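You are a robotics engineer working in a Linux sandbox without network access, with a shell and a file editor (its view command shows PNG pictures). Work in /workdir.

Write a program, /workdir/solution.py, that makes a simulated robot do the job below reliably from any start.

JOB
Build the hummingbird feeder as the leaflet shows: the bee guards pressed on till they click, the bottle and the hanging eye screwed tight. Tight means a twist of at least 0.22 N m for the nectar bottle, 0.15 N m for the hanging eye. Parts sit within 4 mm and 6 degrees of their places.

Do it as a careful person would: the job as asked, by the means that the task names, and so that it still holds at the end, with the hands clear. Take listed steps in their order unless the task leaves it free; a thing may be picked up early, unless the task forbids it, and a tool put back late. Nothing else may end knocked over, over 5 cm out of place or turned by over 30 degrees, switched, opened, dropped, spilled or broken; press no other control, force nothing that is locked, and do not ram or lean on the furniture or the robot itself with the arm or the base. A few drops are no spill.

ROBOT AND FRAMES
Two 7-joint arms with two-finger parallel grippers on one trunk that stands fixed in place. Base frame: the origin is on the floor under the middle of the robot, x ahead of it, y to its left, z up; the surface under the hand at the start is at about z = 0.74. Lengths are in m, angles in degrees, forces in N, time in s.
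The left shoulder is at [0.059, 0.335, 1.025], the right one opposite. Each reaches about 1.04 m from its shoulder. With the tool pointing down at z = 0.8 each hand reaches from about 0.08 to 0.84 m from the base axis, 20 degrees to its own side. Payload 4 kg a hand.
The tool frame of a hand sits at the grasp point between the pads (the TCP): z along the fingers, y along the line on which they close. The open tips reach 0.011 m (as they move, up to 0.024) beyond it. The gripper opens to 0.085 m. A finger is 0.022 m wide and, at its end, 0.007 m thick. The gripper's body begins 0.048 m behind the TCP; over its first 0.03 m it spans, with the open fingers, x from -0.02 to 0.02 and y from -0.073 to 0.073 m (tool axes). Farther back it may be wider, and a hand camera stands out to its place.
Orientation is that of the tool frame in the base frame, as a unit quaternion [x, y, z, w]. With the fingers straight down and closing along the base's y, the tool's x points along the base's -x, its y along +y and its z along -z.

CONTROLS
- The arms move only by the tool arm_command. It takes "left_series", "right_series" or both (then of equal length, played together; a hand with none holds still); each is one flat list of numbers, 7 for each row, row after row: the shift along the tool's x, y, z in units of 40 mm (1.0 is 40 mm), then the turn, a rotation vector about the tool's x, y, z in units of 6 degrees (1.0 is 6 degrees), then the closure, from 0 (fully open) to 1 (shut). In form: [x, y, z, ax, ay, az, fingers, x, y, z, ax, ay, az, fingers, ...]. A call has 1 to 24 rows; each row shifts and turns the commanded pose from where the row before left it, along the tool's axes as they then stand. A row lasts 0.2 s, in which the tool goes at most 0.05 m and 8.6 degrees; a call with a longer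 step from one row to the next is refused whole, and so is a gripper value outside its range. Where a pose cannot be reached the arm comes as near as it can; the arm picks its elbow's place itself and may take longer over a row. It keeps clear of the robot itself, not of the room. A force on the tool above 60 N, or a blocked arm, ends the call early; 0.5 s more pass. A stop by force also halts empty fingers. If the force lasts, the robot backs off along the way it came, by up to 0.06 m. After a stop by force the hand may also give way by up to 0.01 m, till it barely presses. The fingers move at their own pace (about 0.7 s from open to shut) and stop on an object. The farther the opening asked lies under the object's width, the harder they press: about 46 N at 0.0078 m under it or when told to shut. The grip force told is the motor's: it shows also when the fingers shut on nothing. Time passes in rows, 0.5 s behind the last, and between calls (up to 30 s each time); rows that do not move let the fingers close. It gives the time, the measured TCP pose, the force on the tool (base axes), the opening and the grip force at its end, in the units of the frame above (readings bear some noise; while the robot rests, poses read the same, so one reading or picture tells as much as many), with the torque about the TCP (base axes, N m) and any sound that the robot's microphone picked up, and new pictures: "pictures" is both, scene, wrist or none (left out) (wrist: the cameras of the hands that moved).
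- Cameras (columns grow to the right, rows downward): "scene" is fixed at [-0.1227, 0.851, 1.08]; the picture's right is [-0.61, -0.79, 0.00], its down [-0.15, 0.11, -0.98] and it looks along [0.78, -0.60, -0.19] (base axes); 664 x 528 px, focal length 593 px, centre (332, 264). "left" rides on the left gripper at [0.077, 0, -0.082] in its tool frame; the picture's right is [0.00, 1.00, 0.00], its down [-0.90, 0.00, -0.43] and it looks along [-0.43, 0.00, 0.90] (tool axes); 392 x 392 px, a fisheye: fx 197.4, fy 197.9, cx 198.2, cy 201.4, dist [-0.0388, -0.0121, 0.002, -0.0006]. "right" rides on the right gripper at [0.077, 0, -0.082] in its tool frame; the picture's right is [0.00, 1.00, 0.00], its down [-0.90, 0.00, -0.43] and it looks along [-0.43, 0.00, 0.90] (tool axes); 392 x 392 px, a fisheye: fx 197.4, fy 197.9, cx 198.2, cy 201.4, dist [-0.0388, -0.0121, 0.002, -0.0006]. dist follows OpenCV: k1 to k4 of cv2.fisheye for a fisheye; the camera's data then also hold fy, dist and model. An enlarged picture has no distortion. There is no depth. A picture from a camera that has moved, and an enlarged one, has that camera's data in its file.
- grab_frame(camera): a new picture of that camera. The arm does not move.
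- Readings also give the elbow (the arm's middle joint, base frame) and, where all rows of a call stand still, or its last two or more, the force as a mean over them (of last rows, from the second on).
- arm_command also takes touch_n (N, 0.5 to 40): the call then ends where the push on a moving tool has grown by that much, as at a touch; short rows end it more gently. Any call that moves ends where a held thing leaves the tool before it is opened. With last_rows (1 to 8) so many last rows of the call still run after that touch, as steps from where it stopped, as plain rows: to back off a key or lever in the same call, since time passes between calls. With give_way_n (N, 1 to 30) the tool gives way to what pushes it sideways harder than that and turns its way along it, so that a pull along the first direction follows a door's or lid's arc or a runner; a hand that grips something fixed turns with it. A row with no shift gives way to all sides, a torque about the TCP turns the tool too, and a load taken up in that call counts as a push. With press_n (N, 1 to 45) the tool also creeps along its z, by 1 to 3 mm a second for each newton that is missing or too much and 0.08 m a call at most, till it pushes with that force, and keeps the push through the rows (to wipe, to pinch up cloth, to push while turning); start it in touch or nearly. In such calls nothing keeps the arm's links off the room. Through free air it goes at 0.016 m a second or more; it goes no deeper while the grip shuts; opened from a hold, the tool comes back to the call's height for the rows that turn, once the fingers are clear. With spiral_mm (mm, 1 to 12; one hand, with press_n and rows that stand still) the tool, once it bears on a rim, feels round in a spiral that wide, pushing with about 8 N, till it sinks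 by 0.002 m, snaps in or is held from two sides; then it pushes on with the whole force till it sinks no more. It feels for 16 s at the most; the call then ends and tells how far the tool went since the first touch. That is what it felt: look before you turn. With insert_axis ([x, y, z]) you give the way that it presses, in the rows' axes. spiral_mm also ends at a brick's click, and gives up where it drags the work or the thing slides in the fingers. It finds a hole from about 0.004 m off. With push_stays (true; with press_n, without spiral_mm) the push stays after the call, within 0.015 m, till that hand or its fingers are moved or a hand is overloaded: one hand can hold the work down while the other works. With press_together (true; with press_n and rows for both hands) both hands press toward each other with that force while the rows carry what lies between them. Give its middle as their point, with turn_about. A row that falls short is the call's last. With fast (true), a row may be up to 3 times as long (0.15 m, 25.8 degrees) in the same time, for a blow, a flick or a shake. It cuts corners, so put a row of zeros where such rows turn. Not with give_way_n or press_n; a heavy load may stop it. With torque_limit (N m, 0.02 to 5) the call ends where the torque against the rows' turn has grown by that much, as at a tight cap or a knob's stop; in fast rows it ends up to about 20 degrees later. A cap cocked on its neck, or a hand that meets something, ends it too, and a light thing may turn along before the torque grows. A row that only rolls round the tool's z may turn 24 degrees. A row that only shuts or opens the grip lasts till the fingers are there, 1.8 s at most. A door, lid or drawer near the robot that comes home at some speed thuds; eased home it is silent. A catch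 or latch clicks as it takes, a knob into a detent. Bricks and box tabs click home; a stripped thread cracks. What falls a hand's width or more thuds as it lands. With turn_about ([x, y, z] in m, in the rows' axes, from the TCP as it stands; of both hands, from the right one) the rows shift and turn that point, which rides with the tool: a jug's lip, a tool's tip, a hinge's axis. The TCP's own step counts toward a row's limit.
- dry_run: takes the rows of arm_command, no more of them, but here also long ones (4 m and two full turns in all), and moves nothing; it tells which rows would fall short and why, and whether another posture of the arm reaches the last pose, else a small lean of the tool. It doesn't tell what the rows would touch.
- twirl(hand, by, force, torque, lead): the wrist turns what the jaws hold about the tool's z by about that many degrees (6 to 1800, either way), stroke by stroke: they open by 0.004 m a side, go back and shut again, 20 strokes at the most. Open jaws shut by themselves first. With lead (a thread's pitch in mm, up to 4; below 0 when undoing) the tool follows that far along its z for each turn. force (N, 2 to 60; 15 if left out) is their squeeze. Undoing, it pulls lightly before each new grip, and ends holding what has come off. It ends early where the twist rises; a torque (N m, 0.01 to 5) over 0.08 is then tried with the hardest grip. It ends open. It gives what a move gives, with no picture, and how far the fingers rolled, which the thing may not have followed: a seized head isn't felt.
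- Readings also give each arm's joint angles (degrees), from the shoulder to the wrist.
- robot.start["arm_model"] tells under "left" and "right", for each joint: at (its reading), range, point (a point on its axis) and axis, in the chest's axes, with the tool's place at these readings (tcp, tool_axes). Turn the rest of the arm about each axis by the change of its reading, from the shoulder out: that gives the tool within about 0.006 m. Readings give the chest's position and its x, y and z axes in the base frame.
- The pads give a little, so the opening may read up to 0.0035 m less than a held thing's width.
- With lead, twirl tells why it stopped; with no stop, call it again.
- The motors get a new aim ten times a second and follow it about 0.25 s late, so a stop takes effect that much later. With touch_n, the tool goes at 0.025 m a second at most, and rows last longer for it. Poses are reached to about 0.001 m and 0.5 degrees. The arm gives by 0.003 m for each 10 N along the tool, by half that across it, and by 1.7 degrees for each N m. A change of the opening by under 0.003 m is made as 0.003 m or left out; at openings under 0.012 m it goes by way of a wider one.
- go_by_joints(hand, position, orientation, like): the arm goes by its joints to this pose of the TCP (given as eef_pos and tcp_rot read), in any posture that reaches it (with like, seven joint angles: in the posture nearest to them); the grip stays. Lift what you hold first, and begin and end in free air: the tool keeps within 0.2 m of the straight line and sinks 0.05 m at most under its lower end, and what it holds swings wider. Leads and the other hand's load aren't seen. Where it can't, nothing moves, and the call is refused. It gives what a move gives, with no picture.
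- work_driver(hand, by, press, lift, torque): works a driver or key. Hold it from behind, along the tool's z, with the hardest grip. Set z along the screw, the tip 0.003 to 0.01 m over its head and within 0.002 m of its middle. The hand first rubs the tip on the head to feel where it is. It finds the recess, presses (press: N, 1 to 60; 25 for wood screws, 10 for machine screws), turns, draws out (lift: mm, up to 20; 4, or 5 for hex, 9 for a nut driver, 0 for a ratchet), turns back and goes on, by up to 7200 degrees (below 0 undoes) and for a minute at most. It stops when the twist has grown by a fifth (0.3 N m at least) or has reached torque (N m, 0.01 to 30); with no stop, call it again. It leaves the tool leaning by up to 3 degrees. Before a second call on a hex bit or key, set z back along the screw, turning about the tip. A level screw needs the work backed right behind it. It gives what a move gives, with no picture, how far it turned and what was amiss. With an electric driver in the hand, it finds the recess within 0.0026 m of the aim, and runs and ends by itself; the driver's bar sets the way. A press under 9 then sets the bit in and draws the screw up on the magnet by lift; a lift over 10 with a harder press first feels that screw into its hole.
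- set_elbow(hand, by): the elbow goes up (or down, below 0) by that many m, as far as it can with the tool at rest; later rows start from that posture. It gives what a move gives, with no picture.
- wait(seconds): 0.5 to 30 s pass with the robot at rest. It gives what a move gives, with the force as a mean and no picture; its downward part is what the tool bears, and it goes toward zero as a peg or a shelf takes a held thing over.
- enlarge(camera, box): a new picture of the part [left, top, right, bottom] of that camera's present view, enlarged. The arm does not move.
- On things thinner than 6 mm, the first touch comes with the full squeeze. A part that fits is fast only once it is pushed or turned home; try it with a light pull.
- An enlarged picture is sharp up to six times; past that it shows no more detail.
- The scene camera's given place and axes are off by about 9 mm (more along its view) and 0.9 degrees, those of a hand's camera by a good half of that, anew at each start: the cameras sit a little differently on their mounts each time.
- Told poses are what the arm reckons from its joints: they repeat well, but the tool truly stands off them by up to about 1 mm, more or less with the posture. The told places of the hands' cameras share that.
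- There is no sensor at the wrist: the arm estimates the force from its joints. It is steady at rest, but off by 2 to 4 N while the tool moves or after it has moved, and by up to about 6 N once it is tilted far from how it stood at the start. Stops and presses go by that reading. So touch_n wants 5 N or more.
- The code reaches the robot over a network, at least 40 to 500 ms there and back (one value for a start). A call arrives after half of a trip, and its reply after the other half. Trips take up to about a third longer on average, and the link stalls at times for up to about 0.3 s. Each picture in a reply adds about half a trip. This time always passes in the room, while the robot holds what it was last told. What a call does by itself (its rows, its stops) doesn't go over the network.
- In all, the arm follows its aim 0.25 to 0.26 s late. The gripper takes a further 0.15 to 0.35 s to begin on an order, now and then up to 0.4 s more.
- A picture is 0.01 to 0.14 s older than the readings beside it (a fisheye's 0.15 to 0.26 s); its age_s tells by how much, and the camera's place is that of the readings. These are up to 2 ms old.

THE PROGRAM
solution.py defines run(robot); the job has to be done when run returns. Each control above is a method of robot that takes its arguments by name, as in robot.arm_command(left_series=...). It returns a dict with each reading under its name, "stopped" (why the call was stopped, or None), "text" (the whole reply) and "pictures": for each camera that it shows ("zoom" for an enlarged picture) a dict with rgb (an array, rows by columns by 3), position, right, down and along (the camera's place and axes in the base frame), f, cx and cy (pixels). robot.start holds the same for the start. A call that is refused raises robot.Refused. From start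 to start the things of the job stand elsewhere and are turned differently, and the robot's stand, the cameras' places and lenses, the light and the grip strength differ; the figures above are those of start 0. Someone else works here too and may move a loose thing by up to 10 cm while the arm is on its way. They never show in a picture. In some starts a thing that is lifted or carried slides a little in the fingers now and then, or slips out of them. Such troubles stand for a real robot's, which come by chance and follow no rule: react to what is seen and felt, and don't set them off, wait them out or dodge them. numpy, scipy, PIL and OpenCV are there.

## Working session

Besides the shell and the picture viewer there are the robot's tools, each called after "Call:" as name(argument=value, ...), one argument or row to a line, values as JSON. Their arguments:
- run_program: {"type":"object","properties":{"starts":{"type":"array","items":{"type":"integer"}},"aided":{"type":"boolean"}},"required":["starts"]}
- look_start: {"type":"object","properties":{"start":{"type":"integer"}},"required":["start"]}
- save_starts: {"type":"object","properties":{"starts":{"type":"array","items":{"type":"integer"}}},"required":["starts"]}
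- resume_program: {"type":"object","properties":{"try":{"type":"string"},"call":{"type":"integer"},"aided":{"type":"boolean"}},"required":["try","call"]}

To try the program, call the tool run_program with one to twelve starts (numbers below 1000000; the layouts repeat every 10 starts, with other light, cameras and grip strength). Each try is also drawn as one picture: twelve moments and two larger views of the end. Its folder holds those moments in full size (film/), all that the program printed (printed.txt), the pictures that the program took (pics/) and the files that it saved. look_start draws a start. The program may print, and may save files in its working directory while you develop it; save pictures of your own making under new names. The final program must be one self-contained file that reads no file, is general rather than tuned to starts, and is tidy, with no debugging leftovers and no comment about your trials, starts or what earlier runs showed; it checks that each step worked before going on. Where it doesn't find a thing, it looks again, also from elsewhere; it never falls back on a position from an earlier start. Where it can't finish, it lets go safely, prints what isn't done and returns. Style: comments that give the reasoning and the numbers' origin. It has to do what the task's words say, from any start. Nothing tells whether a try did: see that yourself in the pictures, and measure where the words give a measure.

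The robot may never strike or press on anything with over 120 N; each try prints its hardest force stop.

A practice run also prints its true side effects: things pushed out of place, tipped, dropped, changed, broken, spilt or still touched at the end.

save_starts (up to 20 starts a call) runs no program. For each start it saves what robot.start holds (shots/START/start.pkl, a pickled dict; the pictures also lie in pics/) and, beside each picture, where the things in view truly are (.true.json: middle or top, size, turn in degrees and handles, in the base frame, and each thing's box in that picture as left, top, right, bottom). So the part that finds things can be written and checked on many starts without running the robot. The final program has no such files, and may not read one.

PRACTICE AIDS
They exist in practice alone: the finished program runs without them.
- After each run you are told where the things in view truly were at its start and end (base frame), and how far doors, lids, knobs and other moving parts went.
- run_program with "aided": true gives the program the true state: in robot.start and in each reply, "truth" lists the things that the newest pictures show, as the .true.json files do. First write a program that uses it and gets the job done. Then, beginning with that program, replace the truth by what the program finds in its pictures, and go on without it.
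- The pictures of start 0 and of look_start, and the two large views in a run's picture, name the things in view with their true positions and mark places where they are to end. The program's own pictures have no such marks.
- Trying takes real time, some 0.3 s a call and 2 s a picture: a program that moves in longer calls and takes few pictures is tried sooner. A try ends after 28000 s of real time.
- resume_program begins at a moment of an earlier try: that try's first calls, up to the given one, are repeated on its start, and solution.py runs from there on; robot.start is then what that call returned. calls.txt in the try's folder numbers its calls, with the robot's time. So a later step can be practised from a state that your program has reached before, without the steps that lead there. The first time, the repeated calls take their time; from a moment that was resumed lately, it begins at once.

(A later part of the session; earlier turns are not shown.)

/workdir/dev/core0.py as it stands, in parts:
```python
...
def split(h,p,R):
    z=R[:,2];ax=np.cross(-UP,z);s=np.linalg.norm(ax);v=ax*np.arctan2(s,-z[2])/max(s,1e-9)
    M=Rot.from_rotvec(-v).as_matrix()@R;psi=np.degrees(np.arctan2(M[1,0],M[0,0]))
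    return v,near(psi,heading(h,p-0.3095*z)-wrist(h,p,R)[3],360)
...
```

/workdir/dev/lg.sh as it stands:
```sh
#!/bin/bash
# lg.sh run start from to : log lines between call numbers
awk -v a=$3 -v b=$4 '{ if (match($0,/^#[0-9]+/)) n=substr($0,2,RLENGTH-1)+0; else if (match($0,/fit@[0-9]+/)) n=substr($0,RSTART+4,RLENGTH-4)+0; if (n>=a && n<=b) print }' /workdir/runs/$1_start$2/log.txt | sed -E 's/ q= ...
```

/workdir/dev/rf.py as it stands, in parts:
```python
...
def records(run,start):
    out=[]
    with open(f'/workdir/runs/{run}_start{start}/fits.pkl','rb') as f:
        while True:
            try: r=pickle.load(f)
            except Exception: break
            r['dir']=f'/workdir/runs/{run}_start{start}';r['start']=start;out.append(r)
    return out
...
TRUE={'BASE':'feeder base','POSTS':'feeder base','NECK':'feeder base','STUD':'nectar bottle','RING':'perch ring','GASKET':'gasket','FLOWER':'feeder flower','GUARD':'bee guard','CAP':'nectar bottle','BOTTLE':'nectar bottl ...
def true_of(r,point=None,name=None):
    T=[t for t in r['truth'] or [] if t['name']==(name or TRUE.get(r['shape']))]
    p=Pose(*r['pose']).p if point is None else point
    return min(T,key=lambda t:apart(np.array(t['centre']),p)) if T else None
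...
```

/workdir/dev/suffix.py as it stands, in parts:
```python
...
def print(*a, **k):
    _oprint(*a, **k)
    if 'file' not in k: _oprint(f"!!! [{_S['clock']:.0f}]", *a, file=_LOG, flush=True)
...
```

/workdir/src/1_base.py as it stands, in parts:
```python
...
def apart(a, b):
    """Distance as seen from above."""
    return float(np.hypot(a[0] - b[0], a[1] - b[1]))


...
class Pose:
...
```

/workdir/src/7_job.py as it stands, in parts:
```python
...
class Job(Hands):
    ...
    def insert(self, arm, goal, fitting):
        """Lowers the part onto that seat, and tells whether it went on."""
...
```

```bash
cd /workdir; dev/lg.sh 012 53 100 186 190 | grep -v -E 'identify FLOWER s=0.[0-3]|relax' | sed -n 1,60p
```

```text
   fit@100 fit_ring RING s=0.58 n=488 c=747.8,214.2,755.0 lean=0 yaw=-147.1 moved=-0.1,0.0,0.0 TRUE d=0.8,1.2,0.0 z=0.755 tilt=0 dyaw=-0
   fit@100 fit_ring POSTS s=0.87 n=74 c=747.8,215.1,792.0 lean=0 yaw=-2.3 moved=-0.1,1.0,0.0 TRUE d=-0.2,1.1,25.0 z=0.767 tilt=0 dyaw=1
=== fit_gasket after call 100 at 158 s
   fit@101 locate RING s=0.59 n=479 c=747.8,214.2,755.0 lean=0 yaw=-147.1 moved=-0.0,0.1,0.0 TRUE d=0.8,1.2,0.0 z=0.755 tilt=0 dyaw=-0
#103 [162] draw_near>hold_feeder>close>GO l n=4 p=743.8,216.0,846.6 yaw=-10 tilt=20.0 F=-0.1,-0.4,0.0 Tz=0.02 w=34.0 gf=0  
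#104 [165] draw_near>hold_feeder>close>feel l n=9 p=743.2,216.3,807.3 yaw=-10 tilt=20.0 F=-0.3,0.0,0.5 Tz=-0.09 w=34.0 gf=0  
#105 [166] draw_near>hold_feeder>close>grip l n=1 p=743.3,215.8,807.7 yaw=-10 tilt=20.1 F=-0.4,0.1,1.2 Tz=-0.11 w=25.6 gf=33  
#106 [168] draw_near>glide l n=9 p=687.7,226.2,807.7 yaw=-10 tilt=20.2 F=0.1,1.1,3.9 Tz=-0.28 w=25.6 gf=33  
#108 [171] draw_near>let_go>grip l n=1 p=687.5,226.3,806.8 yaw=-10 tilt=19.9 F=-0.3,0.1,0.1 Tz=-0.29 w=34.0 gf=0  
#109 [172] draw_near>let_go>glide l n=2 p=687.8,225.7,848.1 yaw=-10 tilt=20.0 F=0.0,0.3,1.9 Tz=-0.03 w=34.0 gf=0  
   fit@110 locate RING s=0.67 n=401 c=692.0,225.0,755.0 lean=0 yaw=-146.9 moved=0.5,1.0,0.0 TRUE d=1.0,1.0,-0.0 z=0.755 tilt=0 dyaw=0
   plan l gasket at 595,-25,743 style=(10, 0, 1) side=115 cost=2.43 -> seat 692,226,770
#112 [178] take>GO l n=22 p=608.6,-22.1,826.0 yaw=115 tilt=10.2 F=-0.7,0.2,-0.7 Tz=-0.05 w=20.0 gf=0  
   fit@114 identify GASKET s=0.93 n=283 c=596.2,-25.1,743.0 lean=0 yaw=0.0 moved=0.8,-0.4,0.0 TRUE d=1.2,-0.1,0.0 z=0.743 tilt=0 dyaw=-35
   plan l gasket at 596,-25,743 style=(10, 0, 1) side=105 cost=1.99 -> seat 692,226,770
#115 [181] take>close>GO l n=3 p=611.2,-25.1,827.7 yaw=105 tilt=10.1 F=-0.7,-0.1,-0.5 Tz=0.05 w=20.0 gf=0  
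#116 [184] take>close>feel l n=13 p=611.4,-24.8,766.6 yaw=105 tilt=10.0 F=-1.0,0.2,0.3 Tz=0.02 w=20.0 gf=0  
#117 [186] take>close>grip l n=1 p=612.2,-25.3,769.0 yaw=105 tilt=9.8 F=0.1,0.3,3.9 Tz=0.09 w=6.4 gf=8  
!!! [186] gasket: the fingers missed the gasket
#119 [188] recover>free>let_go>grip l n=1 p=613.5,-24.9,768.4 yaw=105 tilt=9.7 F=-1.1,0.1,1.7 Tz=0.04 w=20.0 gf=0  
#120 [189] recover>free>let_go>glide l n=2 p=613.3,-25.2,809.4 yaw=105 tilt=9.6 F=-0.8,0.1,-0.4 Tz=0.00 w=20.0 gf=0  
#122 [195] recover>overlook>GO l n=24 p=603.3,1.9,925.7 yaw=-51 tilt=19.4 F=-1.8,-0.3,1.0 Tz=0.07 w=20.0 gf=0  
#123 [197] recover>overlook>GO l n=4 p=601.9,5.9,931.6 yaw=-73 tilt=25.2 F=-0.7,0.4,0.7 Tz=-0.06 w=20.0 gf=0  
   PARTS 16 gua(476,327) flo(563,269) gas(599,-34) moa(562,91) gua(730,-155) eye(673,-125/105) gua(530,-104) flo(739,-104) flo(636,100) bot(537,5) flo(796,-203) gua(603,-184) gua(600,-252) f
=== fit_gasket after call 125 at 197 s
   plan l gasket at 599,-34,743 style=(10, 0, 1) side=105 cost=1.88 -> seat 692,226,770
#127 [203] take>GO l n=24 p=612.2,-32.3,881.5 yaw=91 tilt=7.3 F=-0.4,0.7,-1.2 Tz=0.05 w=20.0 gf=0  
#128 [205] take>GO l n=4 p=613.6,-34.7,826.7 yaw=105 tilt=10.0 F=-0.7,0.5,-0.4 Tz=-0.11 w=20.0 gf=0  
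   fit@130 identify GASKET s=0.88 n=298 c=598.5,-34.5,743.0 lean=0 yaw=0.0 moved=-0.1,-0.0,0.0 TRUE d=0.5,0.5,0.0 z=0.743 tilt=0 dyaw=13
   plan l gasket at 598,-35,743 style=(10, 0, 1) side=105 cost=1.41 -> seat 692,226,770
#131 [210] take>close>feel l n=13 p=611.9,-35.0,768.2 yaw=105 tilt=9.9 F=-1.7,0.5,-0.7 Tz=-0.04 w=20.0 gf=0  
#132 [211] take>close>grip l n=1 p=611.8,-35.2,769.1 yaw=105 tilt=9.9 F=-1.3,-0.1,1.4 Tz=-0.09 w=5.6 gf=9  
!!! [211] gasket: the fingers missed the gasket
#134 [214] recover>free>let_go>grip l n=1 p=610.6,-35.6,770.0 yaw=104 tilt=10.0 F=-1.1,0.5,-0.4 Tz=0.04 w=20.0 gf=0  
#135 [215] recover>free>let_go>glide l n=2 p=611.5,-35.7,810.2 yaw=104 tilt=10.1 F=-1.4,1.0,0.2 Tz=-0.04 w=20.0 gf=0  
#137 [220] recover>overlook>GO l n=23 p=530.7,18.2,931.3 yaw=-34 tilt=44.8 F=-1.2,-0.1,1.7 Tz=-0.19 w=20.0 gf=0  
   PARTS 16 gua(476,327) flo(563,269) gas(596,-43) moa(562,91) gua(730,-155) eye(673,-125/105) gua(530,-104) flo(739,-104) flo(636,100) bot(537,5) flo(796,-203) gua(603,-184) gua(600,-252) f
=== fit_gasket after call 139 at 220 s
   plan l gasket at 596,-43,743 style=(10, 0, 0) side=180 cost=2.11 -> seat 692,226,770
#141 [228] take>GO l n=24 p=599.4,-56.5,826.9 yaw=180 tilt=9.9 F=-1.6,0.3,-0.4 Tz=0.13 w=20.0 gf=0  
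   fit@143 identify GASKET s=0.99 n=288 c=595.4,-42.9,743.0 lean=0 yaw=0.0 moved=-0.3,-0.2,0.0 TRUE d=0.4,0.1,0.0 z=0.743 tilt=0 dyaw=-9
   plan l gasket at 595,-43,743 style=(10, 0, 0) side=180 cost=1.51 -> seat 692,226,770
#144 [232] take>close>feel l n=13 p=600.1,-56.6,768.4 yaw=180 tilt=9.8 F=-1.2,0.4,0.6 Tz=0.06 w=20.0 gf=0  
#145 [234] take>close>grip l n=1 p=600.5,-56.8,770.4 yaw=180 tilt=9.6 F=-1.1,0.7,3.7 Tz=0.02 w=4.0 gf=0  
!!! [234] gasket: the fingers missed the gasket
#147 [236] recover>free>let_go>grip l n=1 p=601.5,-56.9,771.6 yaw=180 tilt=9.4 F=-0.8,0.1,0.3 Tz=-0.10 w=20.0 gf=0  
#148 [237] recover>free>let_go>glide l n=2 p=601.6,-56.0,812.2 yaw=180 tilt=9.4 F=-1.3,0.7,0.3 Tz=0.01 w=20.0 gf=0  
#150 [243] recover>overlook>GO l n=24 p=571.8,-59.6,925.8 yaw=-11 tilt=21.4 F=-0.3,0.7,0.1 Tz=-0.28 w=20.0 gf=0  
#151 [244] recover>overlook>GO l n=3 p=568.5,-59.9,932.1 yaw=5 tilt=24.8 F=-0.5,0.0,0.4 Tz=-0.26 w=20.0 gf=0  
   PARTS 16 gua(476,327) flo(563,269) gas(608,-40) moa(562,91) gua(730,-155) eye(673,-125/105) gua(530,-104) flo(739,-104) flo(636,100) bot(536,4) flo(796,-203) gua(603,-184) gua(600,-252) f
=== fit_gasket after call 153 at 244 s
   plan l gasket at 608,-40,743 style=(0, 0, 1) side=105 cost=1.80 -> seat 692,226,770
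#155 [250] take>GO l n=17 p=621.3,-36.0,824.8 yaw=105 tilt=-0.1 F=-0.7,0.4,-0.5 Tz=0.00 w=20.0 gf=0  
   fit@157 identify GASKET s=0.85 n=301 c=608.1,-40.1,743.0 lean=0 yaw=0.0 moved=0.5,-0.3,0.0 TRUE d=0.1,-0.1,0.0 z=0.743 tilt=0 dyaw=25
   plan l gasket at 608,-40,743 style=(0, 0, 1) side=105 cost=1.29 -> seat 692,226,770
#158 [255] take>close>feel l n=13 p=620.3,-36.3,766.3 yaw=105 tilt=0.2 F=0.1,0.9,-0.6 Tz=0.02 w=20.0 gf=0  
#159 [256] take>close>grip l n=1 p=621.0,-36.1,767.1 yaw=105 tilt=0.2 F=0.2,0.8,-0.7 Tz=0.06 w=10.4 gf=32  
#161 [261] line_up>GO l n=21 p=659.4,221.6,833.2 yaw=-17 tilt=-0.0 F=-1.5,1.5,-0.3 Tz=0.10 w=10.4 gf=32  
   fit@162 locate RING s=0.72 n=389 c=692.3,225.0,755.0 lean=0 yaw=-147.1 moved=0.2,-0.0,0.0 fish TRUE d=1.3,1.0,-0.0 z=0.755 tilt=0 dyaw=-0
   fit@163 line_up GASKET s=0.82 n=241 c=663.0,235.6,809.1 lean=0 yaw=-122.0 moved=0.1,0.4,0.0 TRUE d=-1.0,0.6,-0.9 z=0.81 tilt=0 dyaw=25
```

```bash
cd /workdir; for s in 50 51 52 53 54 55 56 57; do echo == $s; awk '/plan . gasket/{p=1; pl=$0} p&&/close>feel/{fe=$0} p&&/close>grip/{print pl; print "     ", fe; print "     ", $0; p=0}' runs/012_start$s/log.txt | sed -E 's/ q=.*//; s/#[0-9]+ .* n=[0-9]+//; s/ T=[-0-9.,]+//; s/ cost.*//; s/   plan //' | paste - - - | sed -E 's/[ \t]+/ /g' | cut -c1-220; done
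```

```text
== 50
l gasket at 534,274,743 style=(10, 0, 0) side=0 p=530.0,287.3,766.9 yaw=0 tilt=10.0 F=1.5,0.0,1.8 w=19.9 gf=0 p=530.1,287.5,767.1 yaw=0 tilt=10.1 F=1.6,0.2,2.1 w=10.4 gf=23
== 51
l gasket at 590,119,743 style=(0, 0, 0) side=0 p=589.7,133.1,765.1 yaw=0 tilt=0.3 F=-0.8,0.4,-1.4 w=19.9 gf=0 p=589.6,133.2,765.1 yaw=0 tilt=0.3 F=-0.9,0.4,-1.2 w=10.4 gf=22
l gasket at 639,537,743 style=(10, 0, 0) side=60 p=625.5,540.4,768.0 yaw=60 tilt=9.7 F=-0.4,0.0,0.5 w=19.9 gf=0 p=626.1,540.6,769.1 yaw=60 tilt=9.9 F=0.2,1.2,2.0 w=6.8 gf=8
== 52
l gasket at 531,284,743 style=(0, 0, 0) side=0 p=531.0,297.0,765.5 yaw=-0 tilt=0.0 F=0.0,0.2,1.3 w=19.6 gf=0 p=531.0,297.0,765.9 yaw=-0 tilt=0.0 F=0.1,0.2,1.3 w=10.8 gf=31
== 53
l gasket at 596,206,743 style=(0, 0, 0) side=0 p=595.5,219.0,765.0 yaw=0 tilt=-0.1 F=-0.6,1.2,0.5 w=19.6 gf=0 p=595.3,219.2,765.5 yaw=0 tilt=-0.0 F=-0.5,0.9,0.6 w=10.8 gf=31
l gasket at 596,-25,743 style=(10, 0, 1) side=105 p=611.4,-24.8,766.6 yaw=105 tilt=10.0 F=-1.0,0.2,0.3 w=20.0 gf=0 p=612.2,-25.3,769.0 yaw=105 tilt=9.8 F=0.1,0.3,3.9 w=6.4 gf=8
l gasket at 598,-35,743 style=(10, 0, 1) side=105 p=611.9,-35.0,768.2 yaw=105 tilt=9.9 F=-1.7,0.5,-0.7 w=20.0 gf=0 p=611.8,-35.2,769.1 yaw=105 tilt=9.9 F=-1.3,-0.1,1.4 w=5.6 gf=9
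l gasket at 595,-43,743 style=(10, 0, 0) side=180 p=600.1,-56.6,768.4 yaw=180 tilt=9.8 F=-1.2,0.4,0.6 w=20.0 gf=0 p=600.5,-56.8,770.4 yaw=180 tilt=9.6 F=-1.1,0.7,3.7 w=4.0 gf=0
l gasket at 608,-40,743 style=(0, 0, 1) side=105 p=620.3,-36.3,766.3 yaw=105 tilt=0.2 F=0.1,0.9,-0.6 w=20.0 gf=0 p=621.0,-36.1,767.1 yaw=105 tilt=0.2 F=0.2,0.8,-0.7 w=10.4 gf=32
== 54
l gasket at 503,442,743 style=(10, 0, 0) side=0 p=500.0,456.2,767.5 yaw=0 tilt=10.0 F=-1.0,1.4,3.6 w=19.9 gf=0 p=500.9,457.0,770.7 yaw=0 tilt=10.2 F=-1.3,3.3,8.6 w=4.8 gf=5
l gasket at 495,440,743 style=(10, 0, 0) side=-30 p=499.0,453.0,766.2 yaw=-30 tilt=10.0 F=-0.2,0.2,2.7 w=20.4 gf=0 p=499.9,454.0,769.8 yaw=-30 tilt=10.0 F=-0.6,1.2,7.0 w=5.6 gf=4
l gasket at 487,442,743 style=(0, 0, 0) side=-60 p=498.6,448.5,766.3 yaw=-60 tilt=-0.1 F=-0.2,0.4,1.1 w=19.9 gf=0 p=498.6,449.6,766.6 yaw=-60 tilt=-0.1 F=0.2,0.8,1.2 w=10.3 gf=25
== 55
l gasket at 534,349,743 style=(10, 0, 0) side=0 p=529.7,363.8,767.4 yaw=-0 tilt=10.0 F=1.3,0.4,-0.5 w=20.0 gf=0 p=530.6,363.3,769.9 yaw=-0 tilt=10.0 F=0.1,-0.1,4.4 w=5.6 gf=5
l gasket at 526,347,743 style=(0, 0, 0) side=90 p=511.5,346.9,764.9 yaw=90 tilt=0.3 F=-0.5,0.0,0.5 w=20.0 gf=0 p=512.2,347.7,765.0 yaw=90 tilt=0.3 F=-0.6,0.3,0.2 w=4.0 gf=0
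l gasket at 596,400,743 style=(10, 0, 0) side=-60 p=606.8,409.4,766.8 yaw=-60 tilt=10.1 F=-0.5,-0.7,0.2 w=20.0 gf=0 p=606.6,409.6,766.7 yaw=-60 tilt=10.1 F=-0.5,-0.6,0.3 w=11.2 gf=31
== 56
l gasket at 546,281,743 style=(0, 0, 1) side=15 p=549.5,267.0,765.8 yaw=15 tilt=-0.3 F=-0.3,0.2,1.6 w=20.5 gf=0 p=549.5,267.3,765.8 yaw=15 tilt=-0.3 F=-0.2,0.0,1.6 w=11.2 gf=41
== 57
l gasket at 570,147,743 style=(0, 0, 0) side=0 p=569.3,161.1,766.1 yaw=-0 tilt=-0.3 F=0.4,-0.4,2.1 w=19.5 gf=0 p=569.3,161.1,766.1 yaw=-0 tilt=-0.3 F=0.4,-0.3,2.0 w=11.2 gf=23
l gasket at 595,304,743 style=(10, 0, 0) side=0 p=590.3,317.7,767.4 yaw=0 tilt=10.0 F=-2.1,0.8,3.1 w=20.5 gf=0 p=591.4,317.9,769.5 yaw=0 tilt=10.2 F=-1.4,0.3,3.9 w=6.5 gf=5
l gasket at 585,301,743 style=(0, 0, 0) side=-30 p=592.2,312.4,766.1 yaw=-30 tilt=-0.4 F=-0.6,1.1,2.1 w=20.1 gf=0 p=592.1,312.5,766.4 yaw=-30 tilt=-0.3 F=-0.2,1.1,2.0 w=11.2 gf=23
```

```bash
cd /workdir; dev/lg.sh 012 57 435 470 190 | grep -v -E 'relax' | sed -n 1,40p;  dev/lg.sh 012 52 49 68 190 | grep -v -E 'relax' | sed -n 5,40p
```

```text
#435 [616] let_go>glide l n=2 p=697.9,121.4,853.7 yaw=-39 tilt=37.2 F=-1.0,-0.2,1.6 Tz=-0.04 w=24.5 gf=0  
=== fit_bottle after call 435 at 616 s
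   plan r nectar bottle at 764,-293,769 style=(0, 0, 0) side=-73 cost=5.97 -> table 595,-25,740
#437 [621] take>travel>park>go>glide l n=16 p=401.6,560.8,1001.7 yaw=20 tilt=-0.3 F=0.5,0.4,2.2 Tz=-0.12 w=24.5 gf=0  
#439 [625] take>GO r n=14 p=766.1,-298.6,831.8 yaw=-73 tilt=-0.1 F=0.0,-1.4,0.9 Tz=-0.03 w=79.7 gf=0  
   fit@441 confirm BOTTLE s=0.37 n=189 c=764.4,-290.8,769.0 lean=90 yaw=-73.1 moved=1.1,2.1,0.0 TRUE d=0.4,-0.8,0.0 z=0.769 tilt=90 dyaw=-18
   fit@441 identify BOTTLE s=0.38 n=189 c=764.7,-291.2,769.0 lean=90 yaw=-73.1 moved=52.6,71.0,0.0 TRUE d=0.7,-1.2,0.0 z=0.769 tilt=90 dyaw=-18
   fit@441 identify CAP s=0.13 n=71 c=762.1,-321.5,855.0 lean=0 yaw=0.0 moved=-9.5,-3.7,0.0 TRUE d=-1.9,-31.5,86.0 z=0.769 tilt=90 dyaw=-17
!!! [625] nectar bottle: the nectar bottle is not where it was seen
#443 [631] recover>overlook>GO r n=18 p=742.7,-321.0,932.7 yaw=43 tilt=25.1 F=0.9,-0.9,2.4 Tz=0.14 w=79.7 gf=0  
   PARTS 16 moa(659,-100) eye(718,-2/105) bot(765,-291/90)
=== fit_bottle after call 445 at 631 s
   plan r nectar bottle at 765,-291,769 style=(0, 0, 0) side=-73 cost=6.28 -> table 595,-25,740
#447 [637] take>GO r n=18 p=767.4,-297.5,831.3 yaw=-74 tilt=0.4 F=1.0,1.0,3.4 Tz=-0.03 w=79.7 gf=0  
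   fit@449 confirm BOTTLE s=0.39 n=187 c=764.9,-290.9,769.0 lean=90 yaw=-73.2 moved=-0.2,-0.0,0.0 TRUE d=0.9,-0.9,0.0 z=0.769 tilt=90 dyaw=-18
   fit@449 identify BOTTLE s=0.39 n=187 c=764.9,-290.9,769.0 lean=90 yaw=-73.2 moved=51.6,69.5,0.0 TRUE d=0.9,-0.9,0.0 z=0.769 tilt=90 dyaw=-18
   fit@449 identify CAP s=0.14 n=70 c=763.1,-320.5,855.0 lean=0 yaw=0.0 moved=-9.8,-4.5,0.0 TRUE d=-0.9,-30.5,86.0 z=0.769 tilt=90 dyaw=-17
!!! [637] nectar bottle: the nectar bottle is not where it was seen
#451 [641] recover>overlook>GO r n=8 p=741.0,-278.8,933.2 yaw=-37 tilt=24.8 F=1.6,-1.0,2.6 Tz=0.05 w=79.7 gf=0  
   PARTS 16 moa(659,-100) eye(718,-2/105) bot(765,-293/90)
=== fit_bottle after call 453 at 641 s
   plan r nectar bottle at 765,-293,769 style=(0, 0, 0) side=-73 cost=6.70 -> table 595,-25,740
#455 [645] take>GO r n=8 p=767.6,-300.1,829.7 yaw=-73 tilt=0.3 F=-0.1,1.3,2.0 Tz=0.00 w=79.7 gf=0  
   fit@457 confirm BOTTLE s=0.35 n=185 c=764.9,-290.7,769.0 lean=90 yaw=-73.1 moved=-0.4,1.8,0.0 TRUE d=0.9,-0.7,0.0 z=0.769 tilt=90 dyaw=-18
   fit@457 identify BOTTLE s=0.38 n=185 c=765.0,-290.9,769.0 lean=90 yaw=-73.0 moved=51.3,71.0,0.0 TRUE d=1.0,-0.9,0.0 z=0.769 tilt=90 dyaw=-18
   fit@457 identify CAP s=0.14 n=70 c=784.7,-316.5,855.0 lean=0 yaw=0.0 moved=11.6,1.6,0.0 TRUE d=20.7,-26.5,86.0 z=0.769 tilt=90 dyaw=-17
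!!! [645] nectar bottle: the nectar bottle is not where it was seen
#459 [650] recover>overlook>GO r n=13 p=735.3,-302.0,933.3 yaw=3 tilt=25.0 F=-2.4,-1.3,1.2 Tz=-0.04 w=79.7 gf=0  
   PARTS 16 moa(659,-100) eye(718,-2/105) bot(765,-292/90)
=== fit_bottle after call 461 at 650 s
   plan r nectar bottle at 765,-292,769 style=(0, 0, 0) side=-73 cost=6.73 -> table 595,-25,740
#463 [655] take>GO r n=13 p=767.7,-298.8,831.2 yaw=-74 tilt=0.2 F=-1.6,0.9,2.1 Tz=-0.02 w=79.7 gf=0  
   fit@465 confirm BOTTLE s=0.40 n=187 c=764.6,-290.9,769.0 lean=90 yaw=-73.2 moved=-0.9,0.9,0.0 TRUE d=0.6,-0.9,0.0 z=0.769 tilt=90 dyaw=-18
   fit@465 identify BOTTLE s=0.40 n=187 c=764.6,-291.0,769.0 lean=90 yaw=-73.2 moved=50.9,70.4,0.0 TRUE d=0.6,-1.0,0.0 z=0.769 tilt=90 dyaw=-18
   fit@465 identify CAP s=0.13 n=69 c=762.9,-321.8,855.0 lean=0 yaw=0.0 moved=-10.3,-4.4,0.0 TRUE d=-1.1,-31.8,86.0 z=0.769 tilt=90 dyaw=-17
!!! [655] nectar bottle: the nectar bottle is not where it was seen
#467 [659] recover>overlook>GO r n=8 p=741.5,-279.4,932.2 yaw=-37 tilt=25.0 F=-0.2,-0.1,1.5 Tz=-0.08 w=79.7 gf=0  
   PARTS 16 moa(659,-100) eye(718,-2/105) bot(765,-293/90)
=== fit_bottle after call 469 at 659 s
   plan r nectar bottle at 765,-293,769 style=(0, 0, 0) side=-73 cost=6.56 -> table 595,-25,740
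   MOUNT left -6.11,4.69,10.69,-0.19,0.36,0.21
   PARTS 16 bot(608,268/90) gua(542,144) gua(503,148) flo(669,135) gas(532,284) gua(726,-66) flo(672,-76) flo(618,-17) flo(540,-30) gua(792,56) flo(891,6) gua(583,-211) moa(730,-224) eye(637
=== fit_ring after call 49 at 80 s
   plan l nectar bottle at 608,268,769 style=(45, 0, 1) side=-86 cost=3.39 -> table 595,425,740
#51 [91] make_room>relocate>take>GO l n=24 p=601.2,282.1,836.0 yaw=-77 tilt=43.0 F=2.0,-2.0,-1.1 Tz=-0.04 w=80.4 gf=0  
#52 [92] make_room>relocate>take>GO l n=2 p=606.7,279.3,833.0 yaw=-86 tilt=45.0 F=1.5,-2.7,-0.3 Tz=-0.21 w=80.4 gf=0  
   fit@54 confirm BOTTLE s=0.38 n=110 c=608.4,267.8,769.0 lean=90 yaw=93.7 moved=0.5,-0.2,0.0 fish TRUE d=1.4,0.8,0.0 z=0.769 tilt=90 dyaw=-18
   fit@54 identify BOTTLE s=0.38 n=110 c=608.2,267.8,769.0 lean=90 yaw=93.8 moved=78.1,-72.6,0.0 fish TRUE d=1.2,0.8,0.0 z=0.769 tilt=90 dyaw=-18
   fit@54 identify CAP s=0.00 n=60 c=604.8,271.1,855.0 lean=0 yaw=0.0 moved=-1.4,0.1,0.0 fish TRUE d=-2.2,4.1,86.0 z=0.769 tilt=90 dyaw=32
!!! [92] perch ring: the nectar bottle is not where it was seen
#56 [98] recover>overlook>GO l n=15 p=642.0,276.3,932.7 yaw=-6 tilt=5.4 F=0.1,0.2,-0.3 Tz=-0.11 w=80.4 gf=0  
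   fit@57 locate BASE s=0.86 n=158 c=748.1,258.1,767.0 lean=0 yaw=-11.6 moved=0.3,-0.7,0.0 fish TRUE d=-0.9,1.1,0.0 z=0.767 tilt=0 dyaw=0
   PARTS 16 gua(542,144) gua(503,148) flo(669,135) gas(532,284) gua(726,-66) flo(672,-76) flo(618,-17) flo(540,-30) gua(792,56) flo(891,6) gua(583,-211) moa(730,-224) eye(637,-258/105) rin(6
=== fit_ring after call 59 at 98 s
   plan l nectar bottle at 608,268,769 style=(20, 0, 1) side=-86 cost=3.76 -> table 595,425,740
#61 [106] make_room>relocate>take>GO l n=14 p=606.8,276.7,833.5 yaw=-86 tilt=20.0 F=2.2,-1.3,-0.5 Tz=-0.18 w=80.4 gf=0  
   fit@63 confirm BOTTLE s=0.35 n=201 c=607.3,267.4,769.0 lean=90 yaw=93.9 moved=-0.7,-0.4,0.0 TRUE d=0.3,0.4,0.0 z=0.769 tilt=90 dyaw=-18
   fit@63 identify BOTTLE s=0.35 n=201 c=607.3,267.3,769.0 lean=90 yaw=93.9 moved=77.0,-72.8,0.0 TRUE d=0.3,0.3,0.0 z=0.769 tilt=90 dyaw=-18
   fit@63 identify CAP s=0.08 n=93 c=605.8,253.8,855.0 lean=0 yaw=0.0 moved=-1.2,-4.6,0.0 TRUE d=-1.2,-13.2,86.0 z=0.769 tilt=90 dyaw=32
!!! [106] perch ring: the nectar bottle is not where it was seen
#65 [113] recover>overlook>GO l n=19 p=580.5,258.9,932.9 yaw=34 tilt=24.9 F=0.9,-0.1,1.5 Tz=0.11 w=80.4 gf=0  
   fit@66 locate BASE s=0.61 n=299 c=745.7,258.6,767.0 lean=0 yaw=-12.1 moved=-2.4,0.5,0.0 TRUE d=-3.3,1.6,0.0 z=0.767 tilt=0 dyaw=-0
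   PARTS 16 gua(542,144) gua(503,148) flo(669,135) gas(532,284) gua(726,-66) flo(672,-76) flo(618,-17) flo(540,-30) gua(792,56) flo(891,6) gua(583,-211) moa(730,-224) eye(637,-258/105) rin(6
=== fit_ring after call 68 at 113 s
   plan l nectar bottle at 606,269,769 style=(20, 0, 1) side=-86 cost=3.88 -> table 595,425,740
```

```bash
cd /workdir; export OMP_NUM_THREADS=1 OPENBLAS_NUM_THREADS=1; grep -h 'confirm BOTTLE' runs/012_start5[0-7]/log.txt | awk '{print $1,$4,$5}' | tr '\n' ';'; grep 'confirm BOTTLE' runs/012_start56/log.txt | cut -c1-60; python3 dev/rf.py 012 3 560 57:441:BOTTLE 52:54:BOTTLE 52:63:BOTTLE 50:54:BOTTLE 56:370:BOTTLE 56:53:BOTTLE
```

```text
fit@54 s=0.59 n=104;fit@54 s=0.38 n=110;fit@63 s=0.35 n=201;fit@72 s=0.25 n=205;fit@81 s=0.40 n=123;fit@90 s=0.31 n=205;fit@99 s=0.37 n=204;fit@108 s=0.36 n=188;fit@117 s=0.45 n=112;fit@67 s=0.65 n=109;fit@480 s=0.46 n=227;fit@438 s=0.64 n=96;fit@369 s=0.36 n=204;fit@377 s=0.33 n=203;fit@393 s=0.34 n=203;fit@408 s=0.35 n=203;fit@417 s=0.41 n=221;fit@441 s=0.37 n=189;fit@449 s=0.39 n=187;fit@457 s=0.35 n=185;fit@465 s=0.40 n=187;fit@473 s=0.39 n=186;fit@481 s=0.36 n=191;fit@489 s=0.34 n=187;fit@497 s=0.37 n=188;fit@505 s=0.35 n=186;   fit@369 confirm BOTTLE s=0.36 n=204 c=526.9,-39.4,769.0 l
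   fit@377 confirm BOTTLE s=0.33 n=203 c=526.6,-39.4,769.0 l
   fit@393 confirm BOTTLE s=0.34 n=203 c=526.9,-39.1,769.0 l
   fit@408 confirm BOTTLE s=0.35 n=203 c=526.8,-39.0,769.0 l
   fit@417 confirm BOTTLE s=0.41 n=221 c=526.8,-40.2,769.0 lTraceback (most recent call last):
  File "/workdir/dev/rf.py", line 60, in <module>
    ims.append(picture(f'/workdir/runs/{sys.argv[1]}_start{s}',int(n))['rgb']);continue
               ~~~~~~~^^^^^^^^^^^^^^^^^^^^^^^^^^^^^^^^^^^^^^^^^^^^^^^^
  File "/workdir/dev/rf.py", line 20, in picture
    f=index(d)[n]
      ~~~~~~~~^^^
KeyError: 370
```

```bash
cd /workdir; export OMP_NUM_THREADS=1 OPENBLAS_NUM_THREADS=1; python3 dev/rf.py 012 3 560 57:441:BOTTLE 52:54:BOTTLE 52:72:BOTTLE 50:54:BOTTLE 56:369:BOTTLE 54:480:BOTTLE
```

```text
(no output)
```

View /tmp/m1.png

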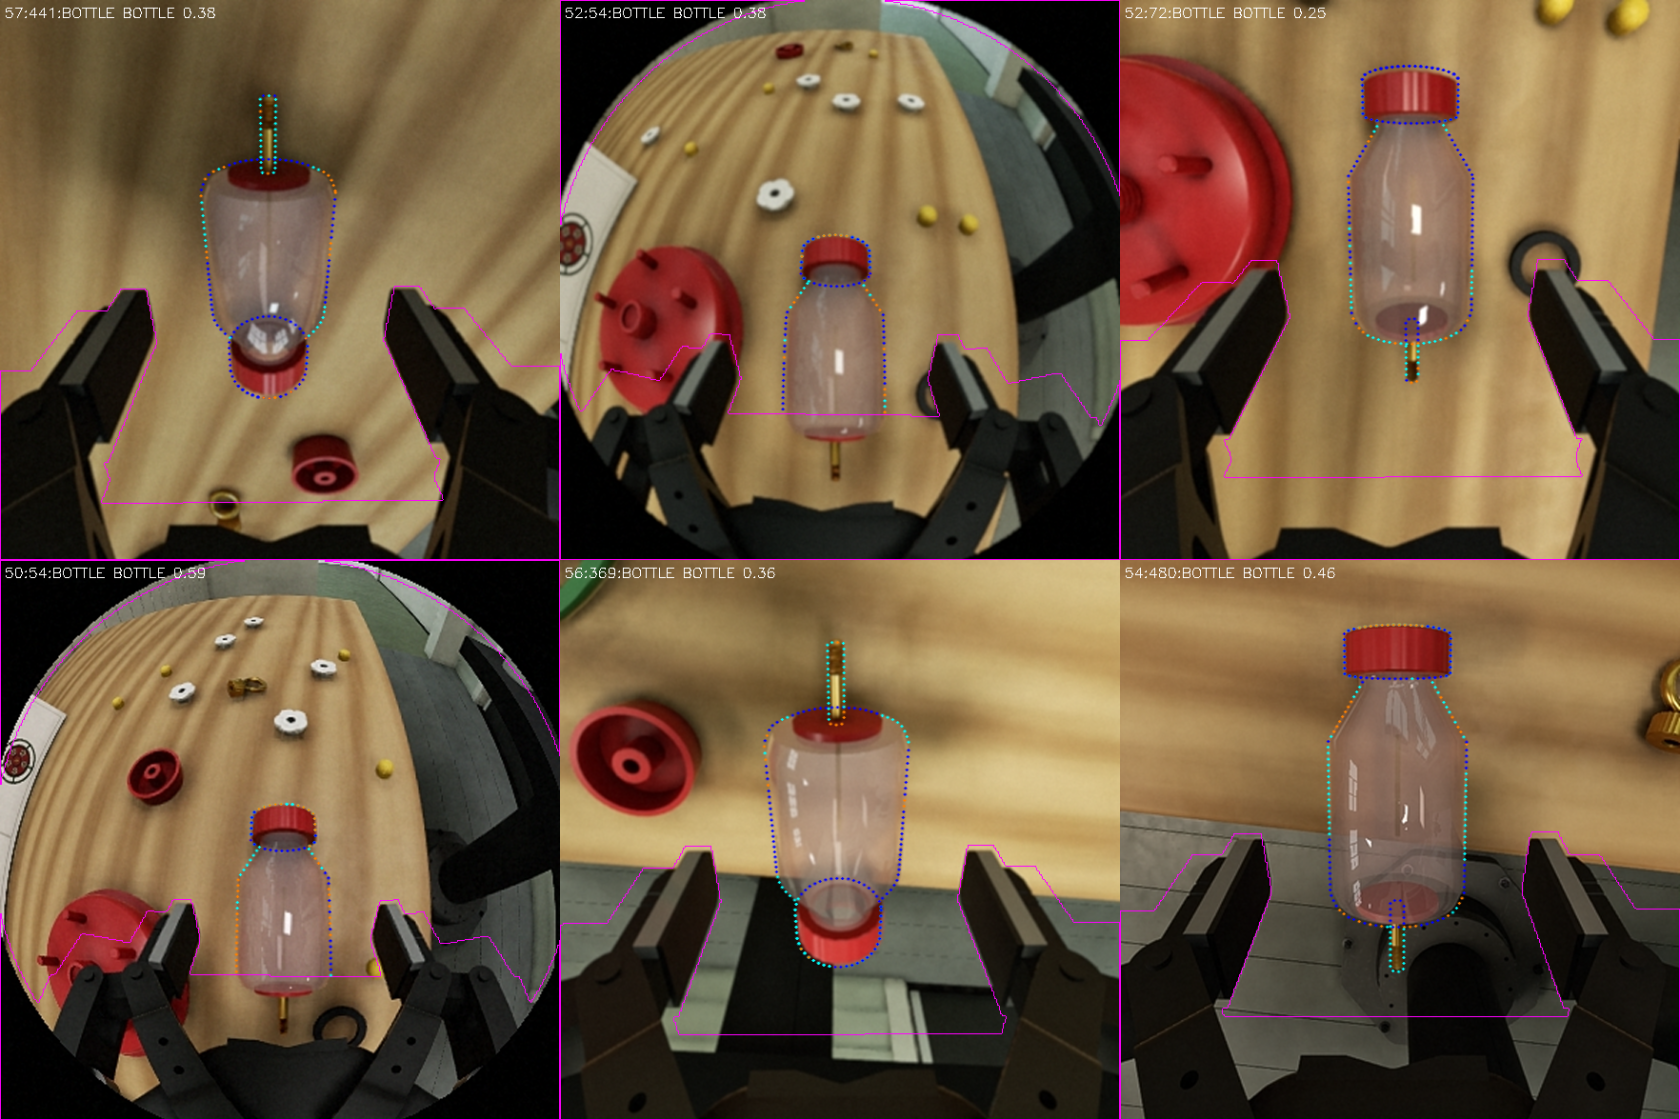

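```bash
cd /workdir; cat > dev/stats.py <<'E'
import sys;sys.path.insert(0,'/workdir/dev')
from rf import *
from collections import defaultdict
run=sys.argv[1];S=defaultdict(list)
for d in sorted(glob.glob(f'/workdir/runs/{run}_start*')):
    s=d.split('start')[-1];best={}
    for r in records(run,s):
        if r['hidden'] is None or 'survey' in r['chain']: continue
        ch=r['chain'].split('>');k=ch[-1] if ch[-1]!='identify' else ch[-2]
        if k=='locate': k=('line_up' if 'line_up' in ch else 'run_down' if 'run_down' in ch else 'other')+'>locate'
        key=(r['n'],k,TRUE[r['shape']] if k=='confirm' else r['shape'])
        if key not in best or r['support']>best[key]['support']: best[key]=r
    for (n,k,_),r in best.items():
        sh=globals()[r['shape']] if r['shape'] in globals() else None;P=Pose(*r['pose']);c=P(sh.middle);t=true_of(r,c)
        e=apart(c,np.array(t['centre']))*1e3 if t and r['shape']!='POST' else np.nan
        S[(k,r['shape'],'lying' if P.lean>20 else '')].append((r['support'],e,f'{s}:{n}'))
for k in sorted(S):
    v=sorted(S[k]);a=np.array([x[:2] for x in v])
    w=max(v,key=lambda x:np.nan_to_num(x[1]))
    print(f"{' '.join(k):32s} n={len(v):3d} med={np.median(a[:,0]):.2f} err med={np.median(np.nan_to_num(a[:,1])):.1f} max={w[1]:.1f}({w[2]},{w[0]:.2f}) low:",' '.join(f'{x[0]:.2f}({x[2]})' for x in v[:4]))
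E
export OMP_NUM_THREADS=1 OPENBLAS_NUM_THREADS=1; python3 dev/stats.py 012
```

```text
check FLOWER                     n= 40 med=0.87 err med=0.6 max=1.3(55:278,0.89) low: 0.78(54:267) 0.81(51:202) 0.82(54:207) 0.82(52:266)
check GASKET                     n=  8 med=0.59 err med=0.7 max=1.3(55:152,0.61) low: 0.53(52:186) 0.57(56:118) 0.58(57:206) 0.59(50:138)
check MOAT                       n=  6 med=0.77 err med=0.5 max=1.0(52:531,0.61) low: 0.61(52:531) 0.75(56:524) 0.76(55:578) 0.78(53:694)
confirm BOTTLE lying             n= 28 med=0.37 err med=1.2 max=104.7(56:53,0.10) low: 0.10(56:53) 0.25(52:72) 0.31(52:90) 0.32(56:385)
confirm CAP                      n= 10 med=0.77 err med=0.8 max=1.4(55:451,0.93) low: 0.57(56:430) 0.72(52:438) 0.72(53:459) 0.73(52:421)
confirm EYE                      n=  6 med=0.59 err med=0.9 max=1.5(53:742,0.58) low: 0.57(55:613) 0.58(53:742) 0.58(56:569) 0.59(54:637)
confirm EYE lying                n= 13 med=0.75 err med=1.0 max=2.3(55:597,0.74) low: 0.57(53:712) 0.58(53:726) 0.65(54:622) 0.67(54:608)
confirm FLOWER                   n= 50 med=0.95 err med=0.6 max=1.7(57:111,0.96) low: 0.91(55:258) 0.91(53:290) 0.93(56:122) 0.93(56:202)
confirm FLOWER lying             n=  1 med=0.10 err med=124.8 max=124.8(57:231,0.10) low: 0.10(57:231)
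confirm GASKET                   n= 20 med=0.97 err med=0.6 max=471.2(51:115,0.00) low: 0.00(51:115) 0.81(52:164) 0.85(53:157) 0.88(53:130)
confirm GUARD                    n= 45 med=0.94 err med=0.7 max=1.3(52:358,0.96) low: 0.89(57:334) 0.90(56:347) 0.90(56:279) 0.90(52:302)
confirm MOAT                     n=  6 med=0.92 err med=0.6 max=0.9(55:558,0.95) low: 0.86(56:504) 0.89(52:511) 0.91(50:506) 0.93(53:671)
confirm RING                     n= 11 med=0.88 err med=1.1 max=2.4(55:68,0.75) low: 0.75(55:68) 0.84(50:66) 0.85(51:93) 0.87(50:82)
fit_ring POSTS                   n=  8 med=0.86 err med=0.7 max=1.4(56:92,0.73) low: 0.73(56:92) 0.75(52:148) 0.77(50:100) 0.85(54:83)
fit_ring RING                    n=  8 med=0.52 err med=1.3 max=2.0(55:90,0.47) low: 0.46(50:100) 0.47(55:90) 0.48(54:83) 0.51(56:92)
line_up CAP                      n=  7 med=0.56 err med=1.4 max=2.3(56:436,0.51) low: 0.49(52:444) 0.51(56:436) 0.52(53:465) 0.56(54:512)
line_up EYE                      n=  6 med=0.54 err med=0.8 max=2.0(50:567,0.58) low: 0.48(54:643) 0.53(53:750) 0.54(55:620) 0.55(52:589)
line_up FLOWER                   n= 44 med=0.84 err med=0.7 max=2.0(52:216,0.72) low: 0.45(52:236) 0.63(50:168) 0.72(51:172) 0.72(52:216)
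line_up GASKET                   n=  8 med=0.87 err med=0.7 max=1.3(51:131,0.93) low: 0.82(53:163) 0.84(52:170) 0.86(55:129) 0.86(57:190)
line_up GUARD                    n= 50 med=0.70 err med=0.6 max=1.2(55:344,0.76) low: 0.55(53:341) 0.61(52:330) 0.62(50:317) 0.62(55:322)
line_up MOAT                     n=  6 med=0.79 err med=0.9 max=1.2(54:594,0.79) low: 0.50(52:521) 0.78(56:514) 0.79(54:594) 0.80(50:516)
line_up NECK                     n= 15 med=0.62 err med=0.9 max=3.9(54:502,0.55) low: 0.49(53:466) 0.55(54:502) 0.56(54:133) 0.59(54:513)
line_up POST                     n= 94 med=0.98 err med=0.0 max=nan(52:197,0.83) low: 0.83(52:197) 0.84(56:130) 0.85(54:218) 0.85(57:300)
line_up POSTS                    n=  8 med=0.71 err med=1.2 max=2.4(56:81,0.68) low: 0.66(53:89) 0.66(52:137) 0.67(50:89) 0.68(56:81)
line_up RING                     n=  9 med=0.85 err med=0.9 max=262.7(51:73,0.02) low: 0.02(51:73) 0.82(55:74) 0.83(57:144) 0.84(56:80)
line_up STUD                     n= 12 med=1.00 err med=0.8 max=1.5(52:522,0.91) low: 0.70(56:576) 0.87(55:621) 0.91(52:522) 0.93(53:685)
line_up>locate BASE              n=  9 med=0.77 err med=1.6 max=4.2(51:72,0.81) low: 0.74(52:135) 0.76(53:87) 0.76(51:98) 0.77(56:79)
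line_up>locate RING              n=168 med=0.70 err med=1.6 max=29.7(53:676,0.06) low: 0.06(53:676) 0.30(54:410) 0.32(50:218) 0.32(54:417)
other>locate BASE                n= 10 med=0.76 err med=1.8 max=3.7(52:66,0.61) low: 0.58(52:111) 0.59(52:102) 0.61(52:66) 0.72(52:84)
other>locate RING                n=126 med=0.61 err med=1.2 max=29.1(53:605,0.08) low: 0.08(53:605) 0.10(53:539) 0.34(55:273) 0.37(54:202)
run_down>locate RING             n= 67 med=0.57 err med=0.9 max=2.1(55:488,0.50) low: 0.47(54:548) 0.49(54:546) 0.49(55:681) 0.50(55:488)
```

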